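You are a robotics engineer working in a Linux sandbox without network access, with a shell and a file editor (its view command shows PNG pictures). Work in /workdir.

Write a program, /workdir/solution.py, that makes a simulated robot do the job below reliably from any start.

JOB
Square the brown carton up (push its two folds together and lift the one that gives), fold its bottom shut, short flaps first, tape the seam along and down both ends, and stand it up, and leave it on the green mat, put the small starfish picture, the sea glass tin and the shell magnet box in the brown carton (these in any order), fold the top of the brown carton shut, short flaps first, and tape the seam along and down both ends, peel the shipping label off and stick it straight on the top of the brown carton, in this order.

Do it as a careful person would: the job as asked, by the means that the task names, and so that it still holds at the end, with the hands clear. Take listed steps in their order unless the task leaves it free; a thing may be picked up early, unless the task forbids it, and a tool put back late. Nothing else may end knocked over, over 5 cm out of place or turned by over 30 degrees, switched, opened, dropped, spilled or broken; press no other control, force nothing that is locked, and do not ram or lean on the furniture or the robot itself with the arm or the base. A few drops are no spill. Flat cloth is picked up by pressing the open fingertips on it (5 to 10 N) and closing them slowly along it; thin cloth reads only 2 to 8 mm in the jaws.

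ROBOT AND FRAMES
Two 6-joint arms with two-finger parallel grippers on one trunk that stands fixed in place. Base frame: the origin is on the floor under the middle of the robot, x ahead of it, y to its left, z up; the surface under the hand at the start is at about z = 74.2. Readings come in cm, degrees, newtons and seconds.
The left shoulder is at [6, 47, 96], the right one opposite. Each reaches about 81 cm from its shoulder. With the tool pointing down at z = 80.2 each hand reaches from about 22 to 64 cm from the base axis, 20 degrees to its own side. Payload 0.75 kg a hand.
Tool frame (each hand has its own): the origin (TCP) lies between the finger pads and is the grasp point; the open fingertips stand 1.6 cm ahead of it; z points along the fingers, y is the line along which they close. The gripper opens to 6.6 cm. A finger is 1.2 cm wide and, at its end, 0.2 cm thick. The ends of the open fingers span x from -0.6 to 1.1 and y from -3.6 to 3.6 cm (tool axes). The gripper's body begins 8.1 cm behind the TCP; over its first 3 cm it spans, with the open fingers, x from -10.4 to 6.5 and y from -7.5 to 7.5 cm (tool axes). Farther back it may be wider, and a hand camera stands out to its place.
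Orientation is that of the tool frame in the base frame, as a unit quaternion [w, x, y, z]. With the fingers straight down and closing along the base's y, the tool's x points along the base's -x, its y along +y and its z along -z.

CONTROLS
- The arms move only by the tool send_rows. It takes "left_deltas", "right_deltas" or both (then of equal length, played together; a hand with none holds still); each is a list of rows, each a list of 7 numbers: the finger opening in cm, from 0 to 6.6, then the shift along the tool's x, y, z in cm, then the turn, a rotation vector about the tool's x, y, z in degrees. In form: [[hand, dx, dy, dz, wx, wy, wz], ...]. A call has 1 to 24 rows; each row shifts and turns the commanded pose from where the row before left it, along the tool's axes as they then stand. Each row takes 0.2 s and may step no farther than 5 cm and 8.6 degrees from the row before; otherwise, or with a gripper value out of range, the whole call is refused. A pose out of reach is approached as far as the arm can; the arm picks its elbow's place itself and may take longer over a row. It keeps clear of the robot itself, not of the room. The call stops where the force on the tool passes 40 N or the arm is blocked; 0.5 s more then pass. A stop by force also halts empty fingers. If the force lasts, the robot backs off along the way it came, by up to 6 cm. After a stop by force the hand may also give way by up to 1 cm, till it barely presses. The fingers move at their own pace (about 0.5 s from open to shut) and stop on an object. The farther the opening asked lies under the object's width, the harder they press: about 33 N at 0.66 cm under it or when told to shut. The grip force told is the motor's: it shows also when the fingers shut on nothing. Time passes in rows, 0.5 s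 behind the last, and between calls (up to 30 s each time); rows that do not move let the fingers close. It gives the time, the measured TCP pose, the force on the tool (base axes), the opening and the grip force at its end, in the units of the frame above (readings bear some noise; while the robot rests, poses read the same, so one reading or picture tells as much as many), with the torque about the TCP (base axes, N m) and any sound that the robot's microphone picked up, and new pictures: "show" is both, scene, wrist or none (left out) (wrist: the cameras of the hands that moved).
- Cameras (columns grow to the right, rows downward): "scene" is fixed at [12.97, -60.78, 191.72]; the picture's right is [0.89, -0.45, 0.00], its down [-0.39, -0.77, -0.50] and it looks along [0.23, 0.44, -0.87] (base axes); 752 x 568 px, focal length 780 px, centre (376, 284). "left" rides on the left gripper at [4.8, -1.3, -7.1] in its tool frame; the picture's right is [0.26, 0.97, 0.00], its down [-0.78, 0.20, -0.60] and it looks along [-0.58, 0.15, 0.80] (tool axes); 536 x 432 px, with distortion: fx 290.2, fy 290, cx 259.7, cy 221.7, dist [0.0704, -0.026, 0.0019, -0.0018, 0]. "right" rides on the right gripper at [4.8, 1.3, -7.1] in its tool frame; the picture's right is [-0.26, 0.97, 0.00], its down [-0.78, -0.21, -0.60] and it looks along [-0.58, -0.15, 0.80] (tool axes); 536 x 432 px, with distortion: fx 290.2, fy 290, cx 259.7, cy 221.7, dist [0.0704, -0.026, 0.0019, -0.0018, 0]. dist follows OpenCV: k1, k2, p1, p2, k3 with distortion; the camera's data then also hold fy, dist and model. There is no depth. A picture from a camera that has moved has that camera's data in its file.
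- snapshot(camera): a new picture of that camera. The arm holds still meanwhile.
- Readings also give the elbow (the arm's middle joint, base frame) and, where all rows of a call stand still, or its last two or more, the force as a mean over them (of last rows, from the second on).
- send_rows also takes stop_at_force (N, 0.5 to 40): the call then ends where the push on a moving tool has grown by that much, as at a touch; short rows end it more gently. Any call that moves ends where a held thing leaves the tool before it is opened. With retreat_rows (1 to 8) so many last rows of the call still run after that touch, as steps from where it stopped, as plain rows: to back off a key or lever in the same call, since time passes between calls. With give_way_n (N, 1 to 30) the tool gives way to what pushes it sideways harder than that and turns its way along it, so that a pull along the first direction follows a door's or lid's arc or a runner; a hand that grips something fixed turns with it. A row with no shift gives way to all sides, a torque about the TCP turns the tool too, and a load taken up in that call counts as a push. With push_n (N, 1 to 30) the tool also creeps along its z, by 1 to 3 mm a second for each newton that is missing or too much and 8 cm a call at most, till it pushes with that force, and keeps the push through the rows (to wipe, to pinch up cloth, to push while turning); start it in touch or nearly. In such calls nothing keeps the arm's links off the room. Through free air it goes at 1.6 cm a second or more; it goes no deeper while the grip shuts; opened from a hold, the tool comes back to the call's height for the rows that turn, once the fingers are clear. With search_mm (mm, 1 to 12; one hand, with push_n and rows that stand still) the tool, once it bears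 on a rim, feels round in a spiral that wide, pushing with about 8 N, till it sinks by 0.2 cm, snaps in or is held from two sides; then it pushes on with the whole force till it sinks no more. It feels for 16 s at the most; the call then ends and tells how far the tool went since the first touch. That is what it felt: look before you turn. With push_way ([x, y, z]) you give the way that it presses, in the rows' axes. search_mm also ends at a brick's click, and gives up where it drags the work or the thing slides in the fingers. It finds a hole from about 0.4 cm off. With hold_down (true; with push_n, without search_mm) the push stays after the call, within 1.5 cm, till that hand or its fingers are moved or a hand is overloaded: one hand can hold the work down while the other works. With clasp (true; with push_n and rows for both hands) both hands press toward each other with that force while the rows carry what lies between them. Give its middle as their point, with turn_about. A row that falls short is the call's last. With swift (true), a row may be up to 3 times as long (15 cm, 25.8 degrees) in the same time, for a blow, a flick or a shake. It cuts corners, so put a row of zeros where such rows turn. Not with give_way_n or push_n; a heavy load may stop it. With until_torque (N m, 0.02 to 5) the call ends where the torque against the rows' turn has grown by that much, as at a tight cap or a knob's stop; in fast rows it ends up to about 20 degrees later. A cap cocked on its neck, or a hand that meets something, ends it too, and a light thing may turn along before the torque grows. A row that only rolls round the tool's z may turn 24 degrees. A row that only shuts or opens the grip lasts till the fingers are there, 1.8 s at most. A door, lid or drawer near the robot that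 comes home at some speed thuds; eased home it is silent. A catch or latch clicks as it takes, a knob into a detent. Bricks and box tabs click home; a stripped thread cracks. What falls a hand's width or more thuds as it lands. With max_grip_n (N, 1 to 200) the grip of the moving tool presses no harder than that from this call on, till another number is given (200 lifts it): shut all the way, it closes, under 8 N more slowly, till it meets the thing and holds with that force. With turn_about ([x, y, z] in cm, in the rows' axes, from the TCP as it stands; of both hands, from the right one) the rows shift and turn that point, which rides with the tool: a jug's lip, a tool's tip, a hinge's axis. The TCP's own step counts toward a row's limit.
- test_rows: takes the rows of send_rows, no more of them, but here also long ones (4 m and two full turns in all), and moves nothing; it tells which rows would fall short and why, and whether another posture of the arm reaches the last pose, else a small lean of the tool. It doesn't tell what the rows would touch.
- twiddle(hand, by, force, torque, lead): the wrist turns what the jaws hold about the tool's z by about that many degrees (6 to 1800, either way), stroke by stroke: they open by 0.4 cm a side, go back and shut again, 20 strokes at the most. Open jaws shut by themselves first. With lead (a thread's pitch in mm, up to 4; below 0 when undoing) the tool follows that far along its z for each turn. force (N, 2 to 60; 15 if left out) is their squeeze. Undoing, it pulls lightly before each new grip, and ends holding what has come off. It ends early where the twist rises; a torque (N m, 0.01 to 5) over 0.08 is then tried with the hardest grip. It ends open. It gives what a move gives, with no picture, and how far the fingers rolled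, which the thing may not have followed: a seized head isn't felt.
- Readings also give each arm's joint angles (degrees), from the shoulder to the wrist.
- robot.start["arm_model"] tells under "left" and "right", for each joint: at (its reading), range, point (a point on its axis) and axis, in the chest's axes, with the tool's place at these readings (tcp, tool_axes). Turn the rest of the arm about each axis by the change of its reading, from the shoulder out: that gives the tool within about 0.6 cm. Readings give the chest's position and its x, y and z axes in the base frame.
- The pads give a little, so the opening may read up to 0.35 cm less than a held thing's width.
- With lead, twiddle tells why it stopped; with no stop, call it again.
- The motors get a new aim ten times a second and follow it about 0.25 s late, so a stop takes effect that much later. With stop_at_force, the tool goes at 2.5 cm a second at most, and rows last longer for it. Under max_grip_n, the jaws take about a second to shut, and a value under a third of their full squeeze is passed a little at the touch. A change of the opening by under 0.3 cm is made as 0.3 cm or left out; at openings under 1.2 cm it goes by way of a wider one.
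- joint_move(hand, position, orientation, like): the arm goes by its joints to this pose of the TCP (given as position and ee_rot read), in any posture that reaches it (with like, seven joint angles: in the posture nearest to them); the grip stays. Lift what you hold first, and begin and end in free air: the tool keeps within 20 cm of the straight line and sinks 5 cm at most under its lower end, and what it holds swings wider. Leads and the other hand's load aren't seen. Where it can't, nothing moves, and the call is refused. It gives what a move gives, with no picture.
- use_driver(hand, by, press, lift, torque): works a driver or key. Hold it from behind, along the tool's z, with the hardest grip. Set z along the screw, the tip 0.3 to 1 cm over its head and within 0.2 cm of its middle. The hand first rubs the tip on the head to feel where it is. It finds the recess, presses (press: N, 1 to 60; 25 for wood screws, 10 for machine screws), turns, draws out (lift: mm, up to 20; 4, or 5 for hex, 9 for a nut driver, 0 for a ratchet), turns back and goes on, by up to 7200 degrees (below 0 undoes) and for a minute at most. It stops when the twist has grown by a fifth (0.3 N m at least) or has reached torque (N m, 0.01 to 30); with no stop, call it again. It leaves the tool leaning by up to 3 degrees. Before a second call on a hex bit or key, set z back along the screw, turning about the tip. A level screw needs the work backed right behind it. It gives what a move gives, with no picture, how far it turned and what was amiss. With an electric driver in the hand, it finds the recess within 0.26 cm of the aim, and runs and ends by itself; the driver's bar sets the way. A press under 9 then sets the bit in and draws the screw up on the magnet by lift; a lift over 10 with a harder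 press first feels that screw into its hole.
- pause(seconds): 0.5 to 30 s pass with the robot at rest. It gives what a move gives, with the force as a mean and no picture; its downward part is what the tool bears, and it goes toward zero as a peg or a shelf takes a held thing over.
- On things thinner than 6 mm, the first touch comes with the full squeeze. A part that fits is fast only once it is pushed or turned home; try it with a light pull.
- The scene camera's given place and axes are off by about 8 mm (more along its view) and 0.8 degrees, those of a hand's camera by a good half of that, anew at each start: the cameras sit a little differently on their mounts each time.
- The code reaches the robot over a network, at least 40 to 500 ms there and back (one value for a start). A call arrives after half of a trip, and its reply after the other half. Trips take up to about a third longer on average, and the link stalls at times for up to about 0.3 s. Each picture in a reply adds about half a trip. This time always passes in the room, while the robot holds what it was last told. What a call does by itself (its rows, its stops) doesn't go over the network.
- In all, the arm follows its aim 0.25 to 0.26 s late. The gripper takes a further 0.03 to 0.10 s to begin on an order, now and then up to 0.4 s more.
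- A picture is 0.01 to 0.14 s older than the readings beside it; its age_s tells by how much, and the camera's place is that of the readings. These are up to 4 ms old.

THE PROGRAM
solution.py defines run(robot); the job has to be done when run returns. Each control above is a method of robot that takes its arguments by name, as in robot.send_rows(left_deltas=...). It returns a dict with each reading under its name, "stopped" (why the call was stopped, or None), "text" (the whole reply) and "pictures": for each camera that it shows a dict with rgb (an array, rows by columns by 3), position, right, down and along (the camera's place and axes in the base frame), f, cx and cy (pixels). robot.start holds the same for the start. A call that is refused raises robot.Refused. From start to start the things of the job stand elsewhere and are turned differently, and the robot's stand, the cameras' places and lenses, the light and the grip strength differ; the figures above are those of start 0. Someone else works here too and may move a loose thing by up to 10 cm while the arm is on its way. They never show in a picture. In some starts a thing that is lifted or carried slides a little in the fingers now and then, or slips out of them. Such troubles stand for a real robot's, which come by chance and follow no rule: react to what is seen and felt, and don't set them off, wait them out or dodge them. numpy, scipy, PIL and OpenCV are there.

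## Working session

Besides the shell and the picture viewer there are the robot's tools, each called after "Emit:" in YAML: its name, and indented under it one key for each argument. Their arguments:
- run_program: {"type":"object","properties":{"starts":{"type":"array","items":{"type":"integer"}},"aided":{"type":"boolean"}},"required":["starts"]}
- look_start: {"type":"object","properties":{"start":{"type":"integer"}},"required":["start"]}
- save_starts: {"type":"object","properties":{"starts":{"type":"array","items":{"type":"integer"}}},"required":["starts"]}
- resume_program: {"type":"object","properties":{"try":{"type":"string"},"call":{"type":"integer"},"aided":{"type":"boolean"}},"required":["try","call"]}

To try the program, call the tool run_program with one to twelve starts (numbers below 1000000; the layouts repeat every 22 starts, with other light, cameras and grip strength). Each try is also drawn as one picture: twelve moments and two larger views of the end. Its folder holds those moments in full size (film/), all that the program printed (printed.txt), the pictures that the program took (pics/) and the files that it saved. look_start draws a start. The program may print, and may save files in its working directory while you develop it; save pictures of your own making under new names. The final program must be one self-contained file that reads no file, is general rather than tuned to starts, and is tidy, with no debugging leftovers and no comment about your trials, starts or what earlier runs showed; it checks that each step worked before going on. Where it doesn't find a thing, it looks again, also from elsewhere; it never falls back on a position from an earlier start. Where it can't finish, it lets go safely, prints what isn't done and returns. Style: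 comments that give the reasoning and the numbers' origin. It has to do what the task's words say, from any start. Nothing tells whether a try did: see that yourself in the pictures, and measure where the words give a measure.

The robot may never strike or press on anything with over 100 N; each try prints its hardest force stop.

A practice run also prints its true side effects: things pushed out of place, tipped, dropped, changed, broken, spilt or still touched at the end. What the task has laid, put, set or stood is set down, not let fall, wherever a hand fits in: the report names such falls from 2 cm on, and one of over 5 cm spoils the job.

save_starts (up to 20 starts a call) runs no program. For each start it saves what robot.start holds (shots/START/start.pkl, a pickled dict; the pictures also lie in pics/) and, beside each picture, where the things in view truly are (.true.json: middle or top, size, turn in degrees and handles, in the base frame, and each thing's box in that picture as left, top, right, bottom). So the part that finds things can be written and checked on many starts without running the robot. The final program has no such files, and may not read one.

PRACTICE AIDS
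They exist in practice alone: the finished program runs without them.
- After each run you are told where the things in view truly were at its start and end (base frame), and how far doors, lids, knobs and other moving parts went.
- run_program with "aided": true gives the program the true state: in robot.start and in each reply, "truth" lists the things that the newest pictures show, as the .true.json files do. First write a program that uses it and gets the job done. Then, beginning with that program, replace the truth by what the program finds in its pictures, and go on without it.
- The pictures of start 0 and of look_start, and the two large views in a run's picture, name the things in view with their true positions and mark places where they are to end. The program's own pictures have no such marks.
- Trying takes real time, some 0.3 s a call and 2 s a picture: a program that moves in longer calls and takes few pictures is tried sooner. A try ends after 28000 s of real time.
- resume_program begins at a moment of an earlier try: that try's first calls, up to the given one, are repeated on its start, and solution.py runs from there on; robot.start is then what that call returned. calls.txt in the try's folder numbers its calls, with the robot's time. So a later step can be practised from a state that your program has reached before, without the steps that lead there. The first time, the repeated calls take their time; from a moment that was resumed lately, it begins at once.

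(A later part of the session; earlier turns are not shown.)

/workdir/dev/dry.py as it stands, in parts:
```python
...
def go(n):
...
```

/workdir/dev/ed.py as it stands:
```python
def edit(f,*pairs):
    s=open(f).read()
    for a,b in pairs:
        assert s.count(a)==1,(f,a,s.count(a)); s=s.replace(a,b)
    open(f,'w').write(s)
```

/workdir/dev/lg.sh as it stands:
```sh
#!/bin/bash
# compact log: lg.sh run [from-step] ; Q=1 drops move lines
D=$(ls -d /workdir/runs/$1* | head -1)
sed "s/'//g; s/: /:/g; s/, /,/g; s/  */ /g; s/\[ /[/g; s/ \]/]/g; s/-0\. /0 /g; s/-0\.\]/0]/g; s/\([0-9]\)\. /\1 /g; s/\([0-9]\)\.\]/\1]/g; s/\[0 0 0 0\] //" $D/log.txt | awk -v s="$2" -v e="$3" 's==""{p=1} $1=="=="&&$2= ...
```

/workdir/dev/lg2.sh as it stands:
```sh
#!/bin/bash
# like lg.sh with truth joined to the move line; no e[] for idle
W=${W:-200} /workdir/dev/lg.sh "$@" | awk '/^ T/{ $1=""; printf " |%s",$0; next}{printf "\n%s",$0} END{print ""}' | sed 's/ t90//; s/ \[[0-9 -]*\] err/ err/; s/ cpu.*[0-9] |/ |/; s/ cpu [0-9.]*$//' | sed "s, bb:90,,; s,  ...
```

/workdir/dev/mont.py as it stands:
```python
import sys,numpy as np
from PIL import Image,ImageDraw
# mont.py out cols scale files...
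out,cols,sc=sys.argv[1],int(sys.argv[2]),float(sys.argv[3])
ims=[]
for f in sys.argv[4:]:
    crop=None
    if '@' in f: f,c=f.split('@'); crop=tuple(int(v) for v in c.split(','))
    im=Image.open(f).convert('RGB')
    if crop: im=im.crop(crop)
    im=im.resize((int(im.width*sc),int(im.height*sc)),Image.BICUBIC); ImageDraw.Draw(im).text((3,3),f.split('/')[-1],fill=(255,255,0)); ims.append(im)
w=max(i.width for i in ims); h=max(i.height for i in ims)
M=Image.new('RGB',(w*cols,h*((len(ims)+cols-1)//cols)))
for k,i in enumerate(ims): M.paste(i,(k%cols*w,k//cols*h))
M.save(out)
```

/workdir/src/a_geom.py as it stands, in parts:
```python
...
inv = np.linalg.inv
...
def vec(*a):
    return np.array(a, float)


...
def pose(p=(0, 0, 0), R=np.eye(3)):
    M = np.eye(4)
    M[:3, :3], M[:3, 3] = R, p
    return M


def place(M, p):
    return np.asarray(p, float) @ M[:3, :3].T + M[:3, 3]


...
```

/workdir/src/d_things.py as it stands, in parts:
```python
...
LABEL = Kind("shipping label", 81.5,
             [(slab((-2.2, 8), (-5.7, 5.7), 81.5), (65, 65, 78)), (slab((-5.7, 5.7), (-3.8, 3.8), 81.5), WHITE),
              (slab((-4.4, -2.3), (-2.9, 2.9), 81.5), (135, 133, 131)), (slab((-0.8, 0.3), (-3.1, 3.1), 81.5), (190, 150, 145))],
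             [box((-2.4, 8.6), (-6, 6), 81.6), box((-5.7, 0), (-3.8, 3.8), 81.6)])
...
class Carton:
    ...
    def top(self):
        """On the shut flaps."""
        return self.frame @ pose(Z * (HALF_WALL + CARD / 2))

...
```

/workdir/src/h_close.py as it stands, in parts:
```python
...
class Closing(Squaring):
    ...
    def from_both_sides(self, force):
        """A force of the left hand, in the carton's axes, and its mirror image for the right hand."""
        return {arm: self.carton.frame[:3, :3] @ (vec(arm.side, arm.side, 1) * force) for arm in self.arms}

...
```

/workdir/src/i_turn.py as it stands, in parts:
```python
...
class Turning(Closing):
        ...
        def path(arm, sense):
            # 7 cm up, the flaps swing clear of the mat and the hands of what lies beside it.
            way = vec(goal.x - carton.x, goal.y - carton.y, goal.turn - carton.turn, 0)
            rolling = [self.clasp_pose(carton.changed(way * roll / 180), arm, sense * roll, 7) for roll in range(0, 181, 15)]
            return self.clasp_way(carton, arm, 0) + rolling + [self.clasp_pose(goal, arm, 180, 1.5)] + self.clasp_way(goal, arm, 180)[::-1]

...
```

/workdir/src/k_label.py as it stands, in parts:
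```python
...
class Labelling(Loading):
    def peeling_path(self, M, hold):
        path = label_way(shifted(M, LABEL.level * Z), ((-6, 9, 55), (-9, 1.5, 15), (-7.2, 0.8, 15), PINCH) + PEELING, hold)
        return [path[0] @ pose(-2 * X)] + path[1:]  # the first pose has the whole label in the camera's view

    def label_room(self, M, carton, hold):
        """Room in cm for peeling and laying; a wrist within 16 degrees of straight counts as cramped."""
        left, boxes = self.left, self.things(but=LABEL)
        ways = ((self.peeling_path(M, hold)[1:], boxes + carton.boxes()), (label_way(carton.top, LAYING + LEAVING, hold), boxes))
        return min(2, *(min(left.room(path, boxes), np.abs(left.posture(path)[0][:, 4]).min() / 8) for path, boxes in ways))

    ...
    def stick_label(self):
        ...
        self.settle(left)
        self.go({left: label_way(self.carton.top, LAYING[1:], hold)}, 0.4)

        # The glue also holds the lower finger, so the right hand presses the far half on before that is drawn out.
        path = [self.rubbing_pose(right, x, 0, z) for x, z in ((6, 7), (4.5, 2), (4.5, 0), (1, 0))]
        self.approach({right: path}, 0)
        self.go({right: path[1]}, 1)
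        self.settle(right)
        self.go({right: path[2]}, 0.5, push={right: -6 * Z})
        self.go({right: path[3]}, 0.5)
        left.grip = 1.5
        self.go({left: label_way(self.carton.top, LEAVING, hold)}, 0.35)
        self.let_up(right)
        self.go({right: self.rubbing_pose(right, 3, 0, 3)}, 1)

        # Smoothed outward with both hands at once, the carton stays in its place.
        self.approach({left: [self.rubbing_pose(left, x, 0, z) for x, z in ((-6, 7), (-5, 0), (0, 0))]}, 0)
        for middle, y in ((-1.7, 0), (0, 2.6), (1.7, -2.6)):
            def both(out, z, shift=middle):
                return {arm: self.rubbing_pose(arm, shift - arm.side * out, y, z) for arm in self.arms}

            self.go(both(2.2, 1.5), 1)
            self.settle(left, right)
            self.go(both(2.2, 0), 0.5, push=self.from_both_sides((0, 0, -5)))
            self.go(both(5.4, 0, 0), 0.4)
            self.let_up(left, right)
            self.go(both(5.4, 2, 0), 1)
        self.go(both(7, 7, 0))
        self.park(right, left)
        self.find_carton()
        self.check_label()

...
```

```bash
cd /workdir && python3 dev/mont.py /tmp/m.png 2 1 runs/072_start15/pics/698_left.png runs/072_start15/pics/701_left.png; cat src/i_turn.py src/j_load.py dev/harness.py
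```

```text
# ----------------------------------------------------------------------------
# Turning the carton over and opening it wide.
# ----------------------------------------------------------------------------
class Turning(Closing):
    def loading_place(self):
        """Between the arms, wholly on the mat, and within the left hand's reach from end to end."""
        return self.carton.but(x=max(38, self.mat[0, 3] - 6), y=2, turn=-85)

    def clasp_pose(self, carton, arm, roll, lift, out=0.0, pitch=10):
        """Both open fingertips on an end wall, in line with the centre of weight, with the carton rolled so far.

        Tipped by more than 12 degrees they would skid on the card.  The hands are set off sideways against
        each other: whichever tips touch first, three of them will.
        """
        weight = 1.6  # from the walls' middle toward the top flaps
        height = carton.frame[2, 3] + (weight if carton.stance == "on bottom" else -weight)
        frame = level_pose(carton.x, carton.y, carton.turn, height + lift) @ pose(R=rot(X, roll))
        spot = arm.side * vec(-HALF_LONG - CARD - out, 1.65, 0)
        return frame @ tip_at(spot, pointing(arm.side * X, 90 - pitch * cos(roll), Z))

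    def clasp_way(self, carton, arm, roll):
        """Down beside an end wall and on to it."""
        return [self.clasp_pose(carton, arm, roll, *at) for at in ((12, 2.5, 30), (1, 2), (0, 0))]

    def clasp_place(self, wanted, roll):
        """A place on the mat, near the one wanted, where the hands can come down so low."""
        def room(carton):
            return min(arm.room(self.clasp_way(carton, arm, roll), self.things()) for arm in self.arms)

        places = [wanted.changed((x, y, turn, 0)) for x in (0, -2, 2) for y in (0, -2, -4, -6) for turn in (0, 10, -10)]
        places.sort(key=lambda c: 2 * abs(c.x - wanted.x) + abs(c.y - wanted.y) + abs(c.turn - wanted.turn) / 4)
        return max(places, key=lambda carton: min(room(carton), 0.5))

    def turning_paths(self, carton, goal):
        def path(arm, sense):
            # 7 cm up, the flaps swing clear of the mat and the hands of what lies beside it.
            way = vec(goal.x - carton.x, goal.y - carton.y, goal.turn - carton.turn, 0)
            rolling = [self.clasp_pose(carton.changed(way * roll / 180), arm, sense * roll, 7) for roll in range(0, 181, 15)]
            return self.clasp_way(carton, arm, 0) + rolling + [self.clasp_pose(goal, arm, 180, 1.5)] + self.clasp_way(goal, arm, 180)[::-1]

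        options = [{arm: path(arm, sense) for arm in self.arms} for sense in (1, -1)]
        return max(options, key=lambda paths: min(arm.posture(path)[1] for arm, path in paths.items()))

    def turn_over(self):
        def run(part, step, turn=5, **options):
            self.go({arm: path[part] for arm, path in paths.items()}, step, turn, **options)

        self.slide_carton(self.clasp_place(self.loading_place().but(y=-2), 0))
        goal = self.clasp_place(self.loading_place().but(stance="on bottom", flaps=(0, 0, 0, 0)), 180)
        paths = self.reach_for_carton(lambda carton: self.turning_paths(carton, goal), 6.6)
        run(1, 1.5)
        self.settle(*self.arms)
        run(2, 0.5)
        self.press(self.from_both_sides((14, 0, 0)))
        run(np.s_[3:-3], 1.2)
        run(-3, 0.4)
        run(-2, 0.5, push=self.from_both_sides((0, 0, 0)))
        run(-1, 2)
        self.carton = goal
        self.park(*self.arms)
        self.find_carton(flaps=5)

    def spread_long_flaps(self):
        """The hand's cameras need the room.  Both at once and by their middles, or the carton would slide or spin."""
        def pose_for(carton, arm, angle, gap=0.0):
            return self.bending_pose(carton, arm.side * vec(-1, HALF_SHORT, 0), -arm.side * X, arm.side * Y, angle, gap, 36)

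        self.pinch_and_bend(pose_for, Y, self.loading_place())
        self.crease(pose_for, Y, 96)
        self.carton = self.carton.but(flaps=(0, 0, -52, -52))
        self.park(*self.arms)
        self.find_carton(flaps=15)


# ----------------------------------------------------------------------------
# Putting the three things in: side by side, across the carton.
# ----------------------------------------------------------------------------
# Place along the carton, and the hand's lean toward the middle that keeps its body off the short flap.
SLOTS = {PICTURE: (6.6, 20), MAGNETS: (-6.6, -20), TIN: (0, 0)}
PITCH = 6  # toward the camera's side, which leaves both cameras the same room over the long flaps


class Loading(Turning):
    def pick_up(self, kind):
        """Take a thing by its long sides.  Returns its corners in the tool frame, or None if it is not held."""
        left, (body, half) = self.left, kind.boxes[0]

        def choose(M):
            def path(turn, pitch, lean):
                R = rot(X, lean) @ pointing(-X, PITCH + pitch, X)
                grip = M @ level_pose(0, 0, turn) @ tip_at(Z * (TABLE + 2 * half[2] - 2.1), R)
                return [grip @ pose((3, 0, -11)), grip @ pose(-4 * Z), grip]

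            slants = sorted(((pitch, lean) for pitch in range(-20, 21, 10) for lean in (0, 10, -10)), key=norm)
            paths = [path(turn, *slant) for slant in slants for turn in range(0, 360, 30 if kind is TIN else 180)]
            return max(paths, key=lambda path: min(left.room(path, self.things(but=kind)), 1.5))

        path = self.reach_for(left, kind, choose, 6.6)
        self.go({left: path[1]}, 1.5)
        self.settle(left, within=0.15)
        self.go({left: path[2]}, 0.7)
        self.settle(left, within=0.15)
        self.set_grip(0, left, max_grip_n=18)
        corners = block(inv(left.read) @ self.places[kind] @ body, half)
        if self.holds(kind):
            self.nudge(left, 2 * Z, 0.7)
        if not self.holds(kind):
            self.set_grip(6.6, left)
            self.nudge(left, 8 * Z, 1.5)
            return None
        return corners

    def holds(self, kind):
        return abs(self.left.width - 2 * kind.boxes[0][1][1]) < 0.7

    def slot_path(self, kind, corners):
        """From above the flaps down to where the thing's lowest corner is just over the floor."""
        along, lean = SLOTS[kind]
        floor = MAT + CARD * (2 if along else 1) + 0.25  # the short flaps do not reach to the middle

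        def path(side):
            R = rot(Z, self.carton.turn) @ rot(Y, -lean) @ pointing(-side * Y, PITCH, side * Y)
            spots = corners @ R.T
            at = place(self.carton.frame, (along, 0, 0)) - spots.mean(0)
            down = pose((at[0], at[1], floor - spots[:, 2].min()), R)
            above = tip_at(place(self.carton.rim, (0, 0, FLAP + 4.5)), rot(self.carton.frame[:3, 1], -10 + lean) @ R)
            return [above] + [down @ pose(-back * Z) for back in (7, 2.5, 0)]

        return max((path(side) for side in (1, -1)), key=lambda path: min(self.left.posture(path)[1], 15))

    def put_in(self, kind):
        left = self.left
        corners = self.pick_up(kind)
        if corners is None:
            return False
        home = self.places.pop(kind)
        left.load = np.column_stack([corners, np.full(len(corners), 1.0)])
        self.nudge(left, 6 * Z, 1.5)
        path = self.slot_path(kind, corners)
        self.approach({left: path}, 0)
        if self.holds(kind):
            self.find_carton()
            path = self.slot_path(kind, corners)
            self.go({left: path[:3]}, 1.2)
            self.settle(left)
            self.go({left: path[3]}, 0.5)
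            self.settle(left, within=0.3)
        held = self.holds(kind)
        self.set_grip(min(left.width + 1, 6.6), left)
        left.load = np.zeros((0, 4))
        self.go({left: path[2::-1] if held else path[0]}, 1.2)
        if not held:
            self.places[kind] = home
        return held

    def load(self):
        for kind in ITEMS:
            if not any(self.put_in(kind) for _ in range(4)):
                raise Trouble("the %s could not be put in" % kind.name)
        self.park(self.left)


# ======================= DEV HARNESS =======================
import pickle, time, traceback, glob
np.set_printoptions(precision=1, suppress=True, linewidth=200)
def log(*a):
    with open('log.txt','a') as f: print(*a,file=f)
class Spy:
    def __init__(s,robot,n=0):
        s._r=robot; s.start=robot.start; s.Refused=robot.Refused; s.n=n; s.tr={}; s.job=None; s.rd=np.eye(4); s.quiet=False; s.last=None; s.seen(robot.start)
    def seen(s,o):
        s.fresh={t['name'].replace('brown carton ',''):t for t in o.get('truth',[])}; s.tr.update(s.fresh)
    def line(s):
        m='    T '+' '.join(''.join(w[0] for w in n.split()[:2])+':%.0f'%t['now'] for n,t in sorted(s.fresh.items()) if 'now' in t and abs(t['now'])>1.5 and n not in('right wall','back wall'))
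        c=s.fresh.get('brown carton')
        if c: m+=' C%s y%.0f t%.0f'%(c['centre'],c['yaw'],c['tilt'])
        g=s.fresh.get('blue tape gun'); j=s.job
        if g and j and j.right.weight and g.get('handles'):
            G=inv(j.gun_grip@inv(s.rd)); h=g['handles'][0]; h=h['at'] if isinstance(h,dict) else h
            a,b=place(inv(G),vec(*g['centre']))-(0,0,76.9),place(inv(G),vec(*h))-(0,0,76.9); d=a-b
            m+=' G[%.1f %.1f %.1f] tw%.0f,%.0f'%(*a,heading(d)-heading((9.38,1.66)),heading((d[0],d[2])))
        if m!=s.last: log(m)
        s.last=m
    def __getattr__(s,name):
        def call(**kw):
            if name=='send_rows' and SHOW and not s.quiet and 'show' not in kw: kw['show']=SHOW
            o=getattr(s._r,name)(**kw); s.n+=1; s.seen(o)
            for l in o['text'].split('\n'):
                if l and not l.startswith(('left_','right_','chest','time','left joints','right joints','taken','stopped','stops so far')): log(s.n,'!!',l[:200])
            if o.get('stopped'): log(s.n,'STOP',o['stopped'][:130])
            if name=='send_rows' and not s.quiet:
                out=''
                for a in s.job.arms:
                    if a.name+'_deltas' in kw:
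                        r=a.fk(np.delete(o[a.name+'_joint angles'],2)+a.zero); p=place(r,a.point); s.rd=r if a.name=='right' else s.rd
                        out+=' %s%s e%s F%s g%.2g'%(a.name[0],np.round(p,1),np.round(p-place(a.aim,a.point),1),np.round(o[a.name+'_wrist_force']).astype(int),o[a.name+'_gripper_width'])
                log(s.n,out)
                if s.fresh: s.line()
            return o
        return call
SHOW=None
KINDS={k.name:k for k in list(globals().values()) if isinstance(k,Kind)}
def flat(v):
    if isinstance(v,Kind): return '__kind:'+v.name
    if isinstance(v,dict): return {flat(k):flat(x) for k,x in v.items()}
    if isinstance(v,(list,tuple,set)): return type(v)(flat(x) for x in v)
    if hasattr(v,'__dict__') and type(v).__name__ in globals(): return {'__cls':type(v).__name__,'__id':id(v),**flat(v.__dict__)}
    return v
def unflat(v,seen):
    if isinstance(v,str) and v.startswith('__kind:'): return KINDS[v[7:]]
    if isinstance(v,dict) and '__cls' in v:
        if v['__id'] not in seen:
            o=seen[v['__id']]=object.__new__(globals()[v['__cls']]); o.__dict__.update({k:unflat(x,seen) for k,x in v.items() if not k.startswith('__')})
        return seen[v['__id']]
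    if isinstance(v,dict): return {unflat(k,seen):unflat(x,seen) for k,x in v.items()}
    if isinstance(v,(list,tuple,set)): return type(v)(unflat(x,seen) for x in v)
    return v
def key(o): return 'ck_%s.pkl'%'_'.join('%.1f'%x for x in (*o['left_position'],*o['right_position']))
def state(j): return flat({k:v for k,v in j.__dict__.items() if k not in('robot','reply')})
def ckpt(j,name):
    pickle.dump((j.robot.n,j.reply['time_s'],name,j.robot.tr,state(j)),open('ck_%d.pkl'%j.robot.n,'wb')); log('==',name,'call',j.robot.n,'t %.0f'%j.reply['time_s'])
def begin(robot,cls,ck=None):
    spy=Spy(robot)
    if 'scene' not in spy.start.get('pictures',{}): spy.start={**spy.start,'pictures':pickle.load(open('/workdir/shots/0/start.pkl','rb'))['pictures']}
    j=cls(spy); spy.job=j; j.at=None
    if ck:
        best=None
        for f in glob.glob('/workdir/runs/%s/ck_%d.pkl'%ck if isinstance(ck,tuple) else '/workdir/runs/%s_*/ck_*.pkl'%ck):
            c=pickle.load(open(f,'rb')); d=c[4]; e=np.abs(d['left']['motors']-j.left.motors).sum()+np.abs(d['right']['motors']-j.right.motors).sum()+abs(c[1]-robot.start['time_s'])
            if best is None or e<best[0]: best=e,f,c
        spy.n,_,name,t,d=best[2]; spy.tr={**t,**spy.tr}; j.__dict__.update(unflat(d,{})); j.at=name; j.scene_as_told=d.get('scene_as_told',j.scene); log('resumed',best[1],name,'%.1f'%best[0])
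        for a in j.arms: a.__dict__.update({**Arm(a.name).__dict__,**a.__dict__})
    return j
def snap(j,c='scene'): j.robot.snapshot(camera=c); j.robot.line()
def hush(f):
    def g(s,*a,**k):
        q=s.robot.quiet; s.robot.quiet=True
        try: return f(s,*a,**k)
        finally: s.robot.quiet=q
    return g
for _n in ('travel','settle'): setattr(Mover,_n,hush(getattr(Mover,_n)))
def after(cls,name,g):
    f=getattr(cls,name)
    def h(s,*a,**k):
        t=time.process_time()
        try: r=f(s,*a,**k)
        except Trouble as e: log('  ',name,'raised',e); raise
        g(s,r,time.process_time()-t,*a,**k); return r
    setattr(cls,name,h)
def true_carton(j):
    t=j.robot.tr; c=t.get('brown carton'); i=t.get('inside')
    if not i: return ''
    s=t['left wall']['now'] if 'left wall' in t else 0
    if j.carton.stance=='lying':
        p=vec(*c['centre'])+rot(Z,c['yaw'])@X*7.5*cos(s) if 'brown carton' in j.robot.fresh else vec(*i['top'])+rot(Z,i['yaw'])@vec(7.5*cos(s),4.24,0)
    else: p=vec(*c['centre'])+rot(Z,c['yaw']+(s if j.carton.stance=='on flaps' else -s))@X*7.6
    k=j.carton; return 'err [%.1f %.1f] turn %.1f skew %.0f'%(k.x-p[0],k.y-p[1],wrap(k.turn-(c or i)['yaw'],180),k.skew-s)+('' if 'brown carton' in j.robot.fresh else ' (stale)')
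def show_carton(j,*a,**k):
    c=j.carton; log('   carton [%.1f %.1f] turn %.1f skew %.0f'%(c.x,c.y,c.turn,c.skew),np.round(c.flaps),true_carton(j),'agree %.2f'%MATCH[-1][0],'misfit %.0f'%MATCH[-1][1],'cpu %.1f'%a[1]); j.robot.line()
MATCH=[]
after(View,'match',lambda s,r,t,*a,**k: MATCH.append((r[1],s.misfit)))
after(Sight,'find_carton',show_carton); after(Sight,'find_mat',show_carton)
def _cal(j,r,t,*a):
    m=j.robot.tr.get('green mat'); log('   calib',[sum(s[0] is a for s in j.sightings) for a in j.arms],'mat',j.mat[:2,3]-(m['top'][:2] if m else 0),'%.1f'%heading(j.mat[:,0]),j.left.zero,j.right.zero); show_carton(j,r,t)
after(Sight,'calibrate',_cal)
TRUE={'starfish picture':'small starfish picture','tape gun':'blue tape gun'}
def _spot(j,M,t,view,kind,*a):
    T=j.robot.tr.get(TRUE.get(kind.name,kind.name))
    if M is None: log('   spot',kind.name,'none %.2f'%view.score)
    else: log('   spot',kind.name,'%.2f'%view.score,M[:2,3],'%.0f'%heading(M[:,0]),*(['err',M[:2,3]-T['centre'][:2],'%.0f'%wrap(heading(M[:,0])-T['yaw']-90*(kind is LABEL))] if T else []))
after(Sight,'spot',_spot)
def _look(j,v,t,arm=None):
    with open('looks.pkl','ab') as f: pickle.dump((j.robot.n,arm.name if arm else 'scene',v.pose,np.packbits(v.clear>0),flat({k:x for k,x in j.__dict__.items() if k in('mat','carton','places','held')}),[(a.read,a.width,a.q_read) for a in j.arms],j.robot.fresh),f)
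after(Sight,'look',_look)
def _gun(j,r,t):
    G=inv(GUN_GRIP)@j.gun_grip; log('   in hand',place(j.gun_grip,(0,0,0))-GUN_GRIP[:3,3],rot_log(G[:3,:3]),'agree %.2f'%MATCH[-1][0]); j.robot.rd=j.right.read; j.robot.line()
after(Closing,'find_gun_in_hand',_gun)
def _search(v,r,t,kind,*a):
    if kind.name=='label': log('   label on top',r[0],'%.2f'%r[1])
after(View,'search',_search)
def steps(j,todo,until=None):
    names=[n for n,_ in todo]
    try:
        for n,f in todo[names.index(j.at) if j.at else 0:]:
            ckpt(j,n)
            if n==until: break
            f()
        else: ckpt(j,'end')
    except Exception: log(''.join(traceback.format_exc().splitlines(True)[-7:]))
```

View /tmp/m.png

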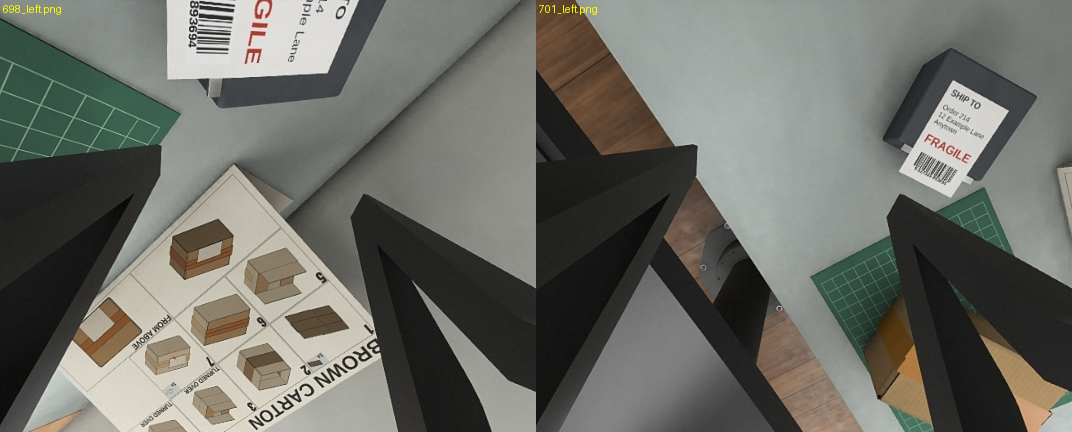

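```bash
cd /workdir && cat dev/ed.py dev/set.sh dev/dr.sh dev/mk.sh && python3 - <<'E'
import sys; sys.path.insert(0,'dev')
from ed import edit
edit('src/k_label.py',
("""        return [path[0] @ pose(-2 * X)] + path[1:]  # the first pose has the whole label in the camera's view
""","""        # The first pose has the whole label in the camera's view, beyond the fingers.
        return [path[0] @ pose(place(inv(path[0]) @ M, (1, 0, LABEL.level)) - (-2, 0, 11))] + path[1:]
"""),
("ways = ((self.peeling_path(M, hold)[1:], boxes","ways = ((self.peeling_path(M, hold), boxes"))
E
cat > /tmp/t.py <<'E'
import sys; sys.path.insert(0,'/workdir/dev')
E
dev/set.sh "'065'" None False; CKP=065,604 M=30 C=5 timeout 200 python3 dev/dry.py 15 | tail -20; cat dev/ck.py dev/dry.py dev/dry_a.py
```

```text
def edit(f,*pairs):
    s=open(f).read()
    for a,b in pairs:
        assert s.count(a)==1,(f,a,s.count(a)); s=s.replace(a,b)
    open(f,'w').write(s)
#!/bin/bash
# set.sh CK UNTIL INSPECT
cd /workdir; sed -i "s/^CK=.*/CK=$1; UNTIL=${2:-None}; INSPECT=${3:-False}/" dev/y1.py; dev/mk.sh dev/y1.py
#!/bin/bash
# dry run from the very start, leaving solution.py as it was
cd /workdir; cp solution.py /tmp/keep.py; sed "s/^CK=.*/CK=None; UNTIL=${U:-None}; INSPECT=False/" dev/y1.py > /tmp/y.py; dev/mk.sh /tmp/y.py; M=${M:-8} C=${C:-1} timeout 560 python3 dev/dry.py "$@"; cp /tmp/keep.py solution.py
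#!/bin/bash
cd /workdir; cat src/[a-y]_*.py dev/harness.py "$@" > solution.py; python3 -m py_compile solution.py
15 2s cpu == end call 663 t 623 stick_label.l:23/-1.4
exec(open('/workdir/dev/v.py').read())
exec(open('/workdir/dev/harness.py').read())
def load(run,call=None):
    f=sorted(glob.glob(f'/workdir/runs/{run}*/ck_{call or "*"}.pkl'),key=lambda s:int(s.split('_')[-1][:-4]))[-1]
    c=pickle.load(open(f,'rb')); cls=[v for v in globals().values() if isinstance(v,type) and issubclass(v,Mover)]; j=object.__new__(max(cls,key=lambda c:len(c.__mro__))); j.__dict__.update(unflat(c[4],{})); j.tr=c[3]; return j
def layout(n):
    j=load('053',321); j.robot=None; T={}
    for f in glob.glob(f'/workdir/shots/{n}/pics/*.true.json'): T.update({t['name']:t for t in json.load(open(f))['things']})
    for a in j.arms: a.adjust(np.zeros(16))
    j.mat=level_pose(*T['green mat']['top'][:2],0); j.places={GUN:level_pose(*json.load(open('/workdir/dev/guns.json'))[str(n)])}
    for k in ITEMS+(LABEL,):
        t=T.get(TRUE.get(k.name,k.name))
        if t: j.places[k]=level_pose(*t['centre'][:2],t['yaw']+90*(k is LABEL))
    return j
# dry run of solution.py: perception replaced by expectations. usage: dry.py start [start...]
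import runpy,pickle,sys,os,json,glob,time,numpy as np
os.chdir('/workdir/tmp')
S=runpy.run_path('/workdir/solution.py'); g=S['run'].__globals__; globals().update({k:v for k,v in g.items() if not k.startswith('__')})
def go(n):
    open('log.txt','w'); T={}
    for f in glob.glob(f'/workdir/shots/{n}/pics/*.true.json'): T.update({t['name']:t for t in json.load(open(f))['things']})
    class Fake:
        Refused=KeyError
        def __init__(s): s.start=pickle.load(open(f'/workdir/shots/{n}/start.pkl','rb')); s.start['truth']=[]; s.rows=0; s.ck()
        def ck(s):
            if 'CKP' in os.environ:
                c=pickle.load(open(glob.glob('/workdir/runs/%s*/ck_%s.pkl'%tuple(os.environ['CKP'].split(',')))[0],'rb')); s.start['time_s']=c[1]
                for a in('left','right'): s.start[a+'_joint angles']=np.insert(c[4][a]['motors'],2,0)
        def __getattr__(s,name):
            def f(**k):
                o=dict(s.start); o['text']=''; o['truth']=[]; o['stopped']=None; j=J[0]
                s.rows+=len(k.get('left_deltas',k.get('right_deltas',[]))); o['time_s']=s.rows*0.2+j.robot.n*0.8
                for a in j.arms:
                    M=a.aim; x,y,z,w=Rotation.from_matrix(M[:3,:3]).as_quat()
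                    o[a.name+'_position']=M[:3,3]; o[a.name+'_ee_rot']=[w,x,y,z]; o[a.name+'_joint angles']=np.insert(a.q-a.zero,2,0); o[a.name+'_gripper_width']=max(a.grip,W.get(a.name,0.3))
                return o
            return f
    J=[]; W={}
    def begin_(*a,**k): J.append(begin(*a,**k)); return J[0]
    g['begin']=begin_
    def find_mat(s):
        t=T['brown carton inside']; c=vec(*t['top'])+rot(Z,t['yaw'])@vec(7.5,4.24,0); s.carton=Carton('lying',c[0],c[1],t['yaw'],2); s.mat=level_pose(*T['green mat']['top'][:2],0); s.park(*s.arms)
    def calib(s,w):
        for a in s.arms:
            s.park(s.other(a))
            if 'v' in os.environ.get('DRY',''):
                for q,_ in zip(s.grid_views(a),range(3)): s.travel(a,q)
        s.park(*s.arms)
    def find_carton(s,guess=None,**k): s.carton=guess or s.carton; return 0
    def spot(s,view,kind,*a):
        t=T.get(TRUE.get(kind.name,kind.name)) or ((lambda p:{'centre':p[:2],'yaw':p[2]})(json.load(open('/workdir/dev/guns.json'))[str(n)]) if kind is GUN else {'centre':[30,45],'yaw':0})
        view.score=1; W['left']={TIN:5.3,MAGNETS:4.9,PICTURE:5.1}.get(kind,0.3) if s.carton.stance=='on bottom' else 0.3; W['right']=2.1 if kind is GUN else 0.3
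        return level_pose(*t['centre'][:2],t['yaw']+90*(kind is LABEL))
    class V: score=1
    Sight.find_mat=find_mat; Sight.calibrate=calib; Sight.find_carton=find_carton; Sight.spot=spot; Sight.look=lambda s,a=None:V()
    for f in glob.glob('/workdir/dev/dry_*.py'): exec(open(f).read(),{**globals(),**locals()})
    least={}
    def play(s,tracks,*a,**k):
        import traceback
        st=[f.name for f in traceback.extract_stack() if f.filename.endswith('solution.py') and f.name not in('g','h','run','steps','<lambda>')]
        if 'travel' not in st:
            for arm,Q in tracks.items():
                Q=np.array(Q); m=min((Q-LOW).min(),(HIGH-Q).min(),min(5*arm.ik(arm.fk(q))[1] for q in Q)); c=arm.clearance(Q,s.things(),fingers=False).min(); kk=(st[0][:14],arm.name[0]); least[kk]=np.minimum(least.get(kk,(99,99)),(m,c))
        return PLAY(s,tracks,*a,**k)
    Mover.play=play; t0=time.time()
    S['run'](Fake()); L=open('log.txt').read()
    print(n,'%.0fs cpu'%(time.time()-t0),[l for l in L.split('\n') if l.startswith('==')][-1],' '.join('%s.%s:%.0f/%.1f'%(*k,*v) for k,v in least.items() if v[0]<float(os.environ.get('M',6)) or v[1]<float(os.environ.get('C',1))))
    if 'File "' in L: print(L[L.index('  File "'):][-700:])
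PLAY=Mover.play
for n in sys.argv[1:]: go(int(n))
def _take(s,reply,f=Mover.__dict__.get('_t0') or Mover.take):
    f(s,reply); s.heard+='rip snap' if s.right.weight and s.carton and place(inv(s.carton.rim),place(s.right.aim,s.right.point))[0]<-21 else 'rip'
if '_t0' not in Mover.__dict__: Mover._t0=Mover.take
Mover.take=_take
Mover.feel=lambda s,arm,way,reach,*a,**k:(s.go({arm:shifted(arm.aim,way*reach/2)}),True)[1]
Closing.find_gun_in_hand=lambda s:None
Labelling.check_label=lambda s:None
def _spot(s,view,kind,*a,f=Sight.spot): return None if kind is LABEL and s.left.grip==0 else f(s,view,kind,*a)
Sight.spot=_spot
```

Emit:
resume_program:
  try: "065_start15"
  call: 604
  aided: true

```text
start 15: the program ran to its end; ended at 1529 s after 88 calls; force stops 0; side effects: none; picture: runs/073_start15/film.png
truly, at the start (base frame, cm): brown carton middle [44.1, -5.3, 74.4], turned -108.0 degrees; green mat top [47.8, -6.5, 74.2], turned -90.0 degrees; small starfish picture middle [44.9, 22.7, 75.6], turned -11.0 degrees; brown carton inside top [40.1, -4.0, 82.0], turned -108.0 degrees; sea glass tin middle [34.0, 24.7, 75.8], turned -68.0 degrees; shell magnet box middle [43.9, 32.1, 75.6], turned 165.0 degrees; shipping label middle [58.0, 25.9, 81.5], turned -56.0 degrees; brown carton front bottom flap middle [35.9, -2.6, 74.4], turned to 0.0 degrees (shut 90.0, open 0.0); brown carton left bottom flap middle [37.3, 0.6, 75.0], turned to 0.0 degrees (shut 90.0, open 0.0); brown carton back bottom flap middle [31.3, -16.9, 75.3], turned to 0.0 degrees (shut 90.0, open 0.0); brown carton left wall middle [45.2, -1.9, 75.0], turned to 2.0 degrees (shut 90.0, open 0.0); brown carton back wall middle [39.5, -19.5, 75.3], turned to 178.0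 degrees (shut 90.0, open 0.0); brown carton front top flap middle [52.3, -7.9, 74.4], turned to 0.0 degrees (shut 90.0, open 0.0); brown carton left top flap middle [53.0, -4.4, 75.0], turned to 0.0 degrees (shut 90.0, open 0.0); brown carton back top flap middle [47.7, -22.2, 75.3], turned to 0.0 degrees (shut 90.0, open 0.0); label feeder middle [60.1, 27.3, 77.7], turned -56.0 degrees
truly, at the end (base frame, cm): brown carton middle [51.9, -1.7, 79.2], turned -58.0 degrees; shipping label middle [45.4, -6.4, 84.2], turned -148.0 degrees; blue tape gun middle [45.9, -45.7, 76.9], turned 1.0 degrees
truly, parts that move: brown carton front bottom flap turns from 90 (shut) to 0 (open) degrees: 0 at the start, 0 to 0 on the way, 0 at the end; brown carton left bottom flap turns from 90 (shut) to 0 (open) degrees: 0 at the start, 0 to 0 on the way, 0 at the end; brown carton back bottom flap turns from 90 (shut) to 0 (open) degrees: 0 at the start, 0 to 0 on the way, 0 at the end; brown carton left wall turns from 90 (shut) to 0 (open) degrees: 2 at the start, 2 to 89 on the way, 89 at the end; brown carton back wall turns from 90 (shut) to 0 (open) degrees: 178 at the start, 91 to 178 on the way, 91 at the end; brown carton front top flap turns from 90 (shut) to 0 (open) degrees: 0 at the start, 0 to 90.3 on the way, 90.3 at the end; brown carton left top flap turns from 90 (shut) to 0 (open) degrees: 0 at the start, 0 to 90 on the way, 90 at the end; brown carton back top flap turns from 90 (shut) to 0 (open) degrees: 0 at the start, 0 to 90.2 on the way, 90.2 at the end
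```

```bash
cd /workdir; dev/lg2.sh 073 2>&1 | tail -48
```

```text
resumed /workdir/runs/065_start15/ck_604.pkl look2 1.2
== look2 call 604 t 1351
== label call 604 t 1351
 carton [41.8 -7.8] turn -44.5 skew 90 err [0.1 -0.5] turn 0.5 skew 1 agree 0.98 misfit 787 | bt:90 ft:90 lt:90 C[47.0,-1.8,79.2] y-45
613 l[40.3 0.5 90.8] e[0.3 0.1 0.4] F[-2 2 0] g0 r[43.8 -15.6 90.4] e[0.2 0.3 0.1] F[-1 0 -1] g0
614 l[40.4 0.4 85] e[0.5 0 0.6] F[0 0 1] g0 r[43.7 -15.8 84.5] e[0 0.1 0.1] F[0 0 1] g0
615 l[40.3 0.6 84.4] e[0.4 0.2 0.1] F[0 0 8] g0 r[43.7 -15.8 84.4] e[0 0.1 0.1] F[-1 1 8] g0
616 l[46.9 1.7 84.4] e[-0.3 0.1 0.1] F[-6 3 5] g0 r[46.3 -15 84.4] e[-0.2 0 0] F[-4 -2 8] g0 | bt:90 ft:90 lt:90 C[52.6,-2.2,79.2] y-57
617 l[47.5 1.7 85.2] e[0.3 0.1 0] F[-1 0 -2] g0 r[46.5 -15.1 84.8] e[0 -0.1 -0.4] F[0 0 -2] g0
618 l[47.5 1.7 90.2] e[0.3 0.1 -0.1] F[0 -1 -1] g0 r[46.7 -15.1 89.9] e[0.2 0 -0.5] F[-1 0 -1] g0
 carton [46.4 -6.9] turn -57.3 skew 90 err [0.1 -0.5] turn -0.3 skew 1 agree 0.98 misfit 1082
 spot shipping label 0.88 [58 25.6] 34 err [0 -0.3] 0
631 l[52 21.6 82.1] e[0 0 -0.2] F[-2 2 1] g3
632 l[54.7 23.4 81.4] e[0.1 0 -0.2] F[-2 2 2] g3
636 l[54.7 23.6 82.2] e[0.1 0.1 0.6] F[-5 2 3] g0.02
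637 l[57.8 25.6 87.9] e[-0.1 0 -0.2] F[-2 0 -1] g0
638 l[59.1 26.6 93.3] e[-0.1 0.1 -0.2] F[0 1 -1] g0.02
 spot shipping label none 0.26
 carton [46.4 -7.0] turn -57.2 skew 90 err [0.1 -0.6] turn -0.2 skew 1 (stale) agree 0.97 misfit 2703 | bt:90 ft:90 lt:90
649 l[45.4 -5.5 93.2] e[0 -0.1 0.1] F[-3 4 0] g0
650 l[44.3 -3.8 85.7] e[0 -0.1 0.2] F[1 -2 1] g0.02
651 l[44.2 -3.8 84.9] e[0 -0.2 0.2] F[1 -1 2] g0.02
655 r[48.8 -10.7 86.2] e[0 0.1 0] F[1 0 2] g0
656 r[48.7 -10.8 84.6] e[-0.1 0 0.4] F[-4 -5 14] g0
657 r[48.5 -9.3 84.6] e[1.5 -1.5 0.4] F[3 -9 17] g0
658 l[41.1 1.2 87.6] e[0.1 -0.1 -0.3] F[1 -2 -1] g1.5
659 l[40.5 2.2 88.9] e[0.1 0 -0.3] F[1 -3 -2] g1.5
660 r[46.7 -7.9 84.7] e[-0.2 -0.1 -0.3] F[0 0 -2] g0
661 r[47.8 -9.5 86.7] e[-0.2 0.1 -0.4] F[-1 0 -2] g0
665 l[44.4 -3.6 86.1] e[0.1 0.1 0.5] F[-3 2 2] g0 r[46.7 -7.3 85.6] e[0 0.1 0] F[0 0 1] g0
668 l[44.2 -3.8 84.6] e[-0.1 -0.1 0.5] F[-2 4 14] g0 r[46.6 -7.3 84.6] e[-0.1 0.1 0.4] F[-1 -5 12] g0
669 l[43.4 -2.7 84.5] e[-0.1 -0.2 0.4] F[2 -4 6] g0 r[48.2 -10.2 84.5] e[-1.2 1.4 0.4] F[-3 4 7] g0
670 l[43.1 -2.5 84.6] e[-0.3 0 -0.3] F[-1 1 -1] g0 r[49 -11.5 84.6] e[-0.3 0.1 -0.4] F[0 -1 -2] g0
671 l[43.2 -2.5 85.5] e[-0.2 -0.1 -0.6] F[0 -1 -2] g0 r[49.2 -11.5 85.7] e[-0.2 0.1 -0.4] F[0 1 -2] g0
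672 l[47.2 -3.7 85.7] e[-0.2 0 0.1] F[-4 3 0] g0 r[49.6 -7.5 85.6] e[-0.2 0 -0.1] F[-3 -3 0] g0
674 l[47.6 -3.8 84.6] e[0.2 0 0.5] F[-3 4 13] g0 r[49.9 -7.3 84.5] e[0.1 0.1 0.4] F[-2 -4 10] g0
675 l[45.9 -1.2 84.6] e[0.3 -0.1 0.5] F[4 -5 6] g0 r[50.5 -8.8 84.6] e[-1 1.4 0.4] F[-5 5 12] g0
676 l[45.7 -0.9 84.6] e[0.1 0.2 -0.3] F[0 0 -1] g0 r[51.5 -10.1 84.6] e[0 0 -0.3] F[0 0 -2] g0
677 l[45.7 -1 85.5] e[0 0.1 -0.6] F[0 0 -1] g0 r[51.6 -10.2 85.7] e[0 -0.1 -0.5] F[-1 0 -3] g0
678 l[44.1 -7.9 85.4] e[0.1 0.1 -0.2] F[-4 4 1] g0 r[46.5 -11.7 85.5] e[0.2 0 -0.2] F[2 1 -2] g0
680 l[44 -8 84.6] e[0 0 0.5] F[-4 7 11] g0 r[46.2 -11.6 84.6] e[-0.2 0.1 0.4] F[-4 -4 10] g0
681 l[41.4 -4 84.7] e[0.1 -0.1 0.5] F[4 -6 4] g0 r[46.3 -12.1 84.6] e[-0.9 0.9 0.4] F[-4 5 8] g0
682 l[41.3 -3.7 84.7] e[0 0.2 -0.3] F[-1 0 -2] g0 r[46.9 -13 84.8] e[-0.3 -0.1 -0.2] F[0 1 -2] g0
683 l[41.3 -3.8 85.7] e[0 0.1 -0.5] F[0 0 -3] g0 r[47.1 -12.9 86] e[-0.1 0 -0.2] F[-1 -1 -1] g0
684 l[40.5 -2.7 90.8] e[0.1 -0.1 -0.4] F[2 -3 -1] g0 r[47.8 -14.2 90.9] e[-0.2 0.1 -0.2] F[-1 0 -2] g0
 carton [45.6 -6.3] turn -57.5 skew 90 err [0.1 -0.5] turn 0.5 skew 1 agree 0.91 misfit 4513 | C[51.9,-1.7,79.2] y-58
 label on top [45.5 -6.9 -58.5] 0.97
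== end call 692 t 1528
```

View /workdir/runs/073_start15/film.png

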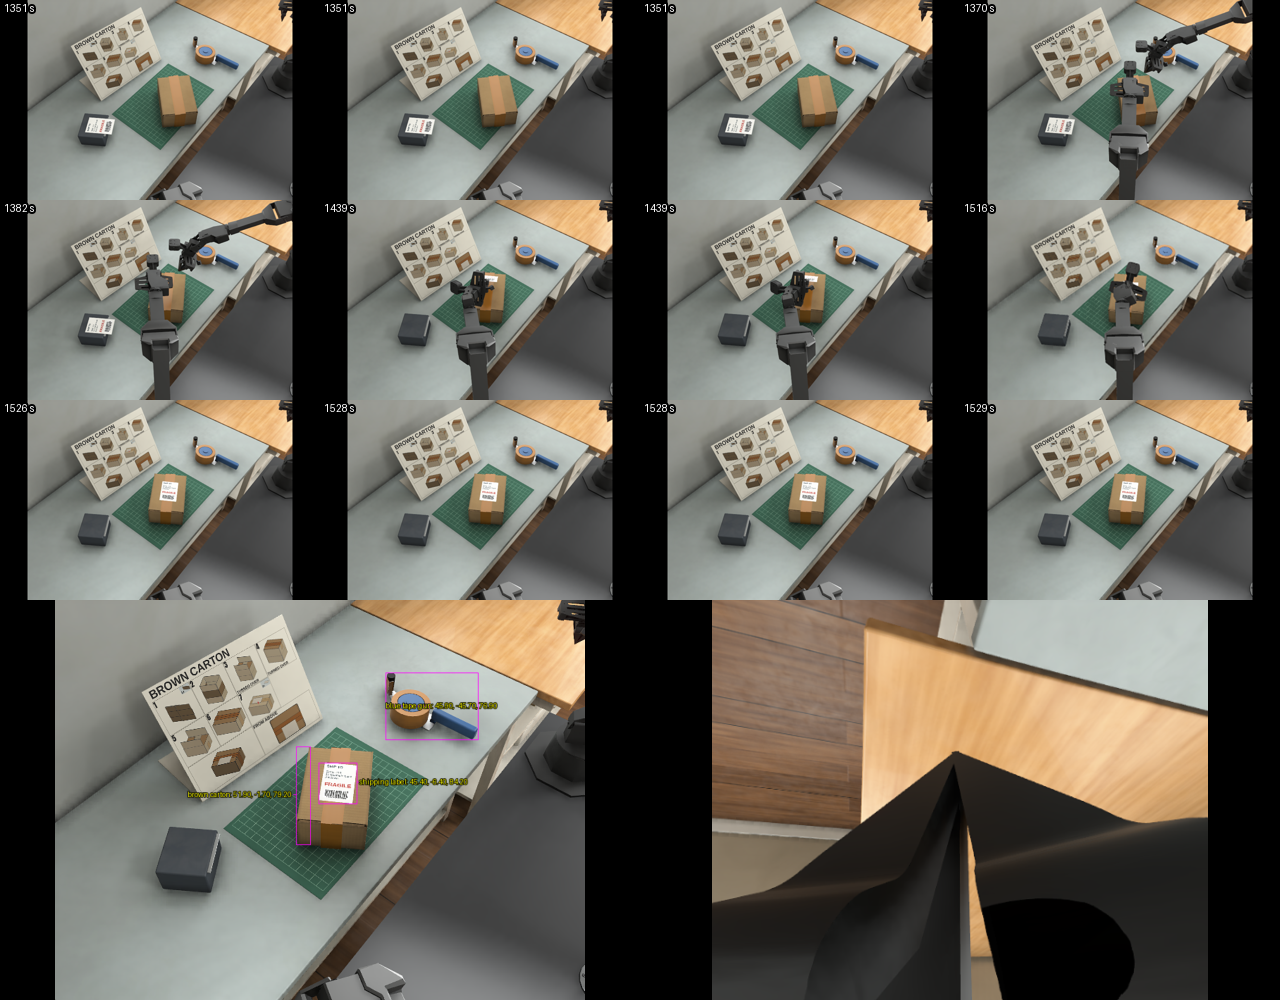

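```bash
cd /workdir && python3 - <<'E'
import sys; sys.path.insert(0,'dev')
from ed import edit
edit('src/k_label.py',
("self.go({right: path[2]}, 0.5, push={right: -6 * Z})","self.go({right: path[2]}, 0.5, push={right: -3 * Z})"),
("self.go({right: path[3]}, 0.5)\n","self.go({right: path[3]}, 0.5, push={right: self.carton.top[:3, :3] @ vec(-3, 0, -3)})\n"),
("""            self.go(both(2.2, 0), 0.5, push=self.from_both_sides((0, 0, -5)))
            self.go(both(5.4, 0, 0), 0.4)
""","""            self.go(both(2.2, 0), 0.5, push=self.from_both_sides((0, 0, -2.5)))
            self.go(both(5.4, 0, 0), 0.4, push=self.from_both_sides((-3, 0, -2.5)))
"""))
E
dev/set.sh None None False; M=4 C=-2 dev/dr.sh 0 1 2 3 4 5 6 7 8 9 10 11 12 13 14 16 17 18 19
```

```text
0 27s cpu == end call 368 t 962 take_gun.r:15/-4.9 back.r:15/-4.9 load.l:15/-2.2
1 20s cpu == end call 364 t 924 take_gun.r:11/-2.1 back.r:10/-2.9 load.l:15/-2.2
2 21s cpu == end call 362 t 925 take_gun.r:9/-2.1 back.r:8/-2.9 load.l:10/-2.2
3 19s cpu == end call 367 t 927 take_gun.r:10/-2.1 back.r:9/-2.9 load.l:15/-2.2
4 18s cpu == end call 368 t 928 take_gun.r:10/-2.1 back.r:9/-2.9 load.l:15/-2.2
5 20s cpu == end call 367 t 935 take_gun.r:10/-2.1 back.r:9/-2.9 load.l:10/-2.2
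6 20s cpu == end call 364 t 928 take_gun.r:10/-2.1 back.r:9/-2.9 load.l:6/-2.2
7 18s cpu == end call 363 t 926 fold_shut.l:3/11.1 take_gun.r:10/-2.1 back.r:10/-2.9 load.l:7/-2.2
8 25s cpu == end call 366 t 953 take_gun.r:17/-2.1 back.r:17/-2.9 load.l:15/-2.2
9 12s cpu == end call 363 t 923 take_gun.r:12/-2.1 back.r:12/-2.9 load.l:16/-2.2
10 24s cpu == end call 360 t 925 fold_shut.l:3/9.4 take_gun.r:8/-3.9 back.r:8/-4.3 load.l:7/-2.2
11 21s cpu == end call 361 t 921 fold_shut.l:3/10.0 take_gun.r:10/-2.1 back.r:10/-2.9 load.l:7/-2.2
12 18s cpu == end call 360 t 923 fold_shut.l:3/10.9 take_gun.r:10/-2.1 back.r:10/-2.9 load.l:7/-2.2
13 14s cpu == end call 363 t 927 take_gun.r:12/-2.1 back.r:12/-2.9 load.l:15/-2.2
14 13s cpu == end call 362 t 914 take_gun.r:10/-2.1 back.r:9/-2.9 load.l:15/-2.3
16 16s cpu == end call 354 t 912 fold_shut.l:3/8.7 take_gun.r:10/-2.1 back.r:10/-2.9 load.l:7/-2.2
17 19s cpu == end call 363 t 947 fold_shut.l:3/11.8 take_gun.r:15/-3.3 back.r:15/-3.7 load.l:7/-2.2
18 17s cpu == end call 363 t 925 take_gun.r:10/-2.1 back.r:9/-2.9 load.l:15/-2.2
19 18s cpu == end call 365 t 922 take_gun.r:10/-2.1 back.r:9/-2.9 load.l:15/-2.2
```

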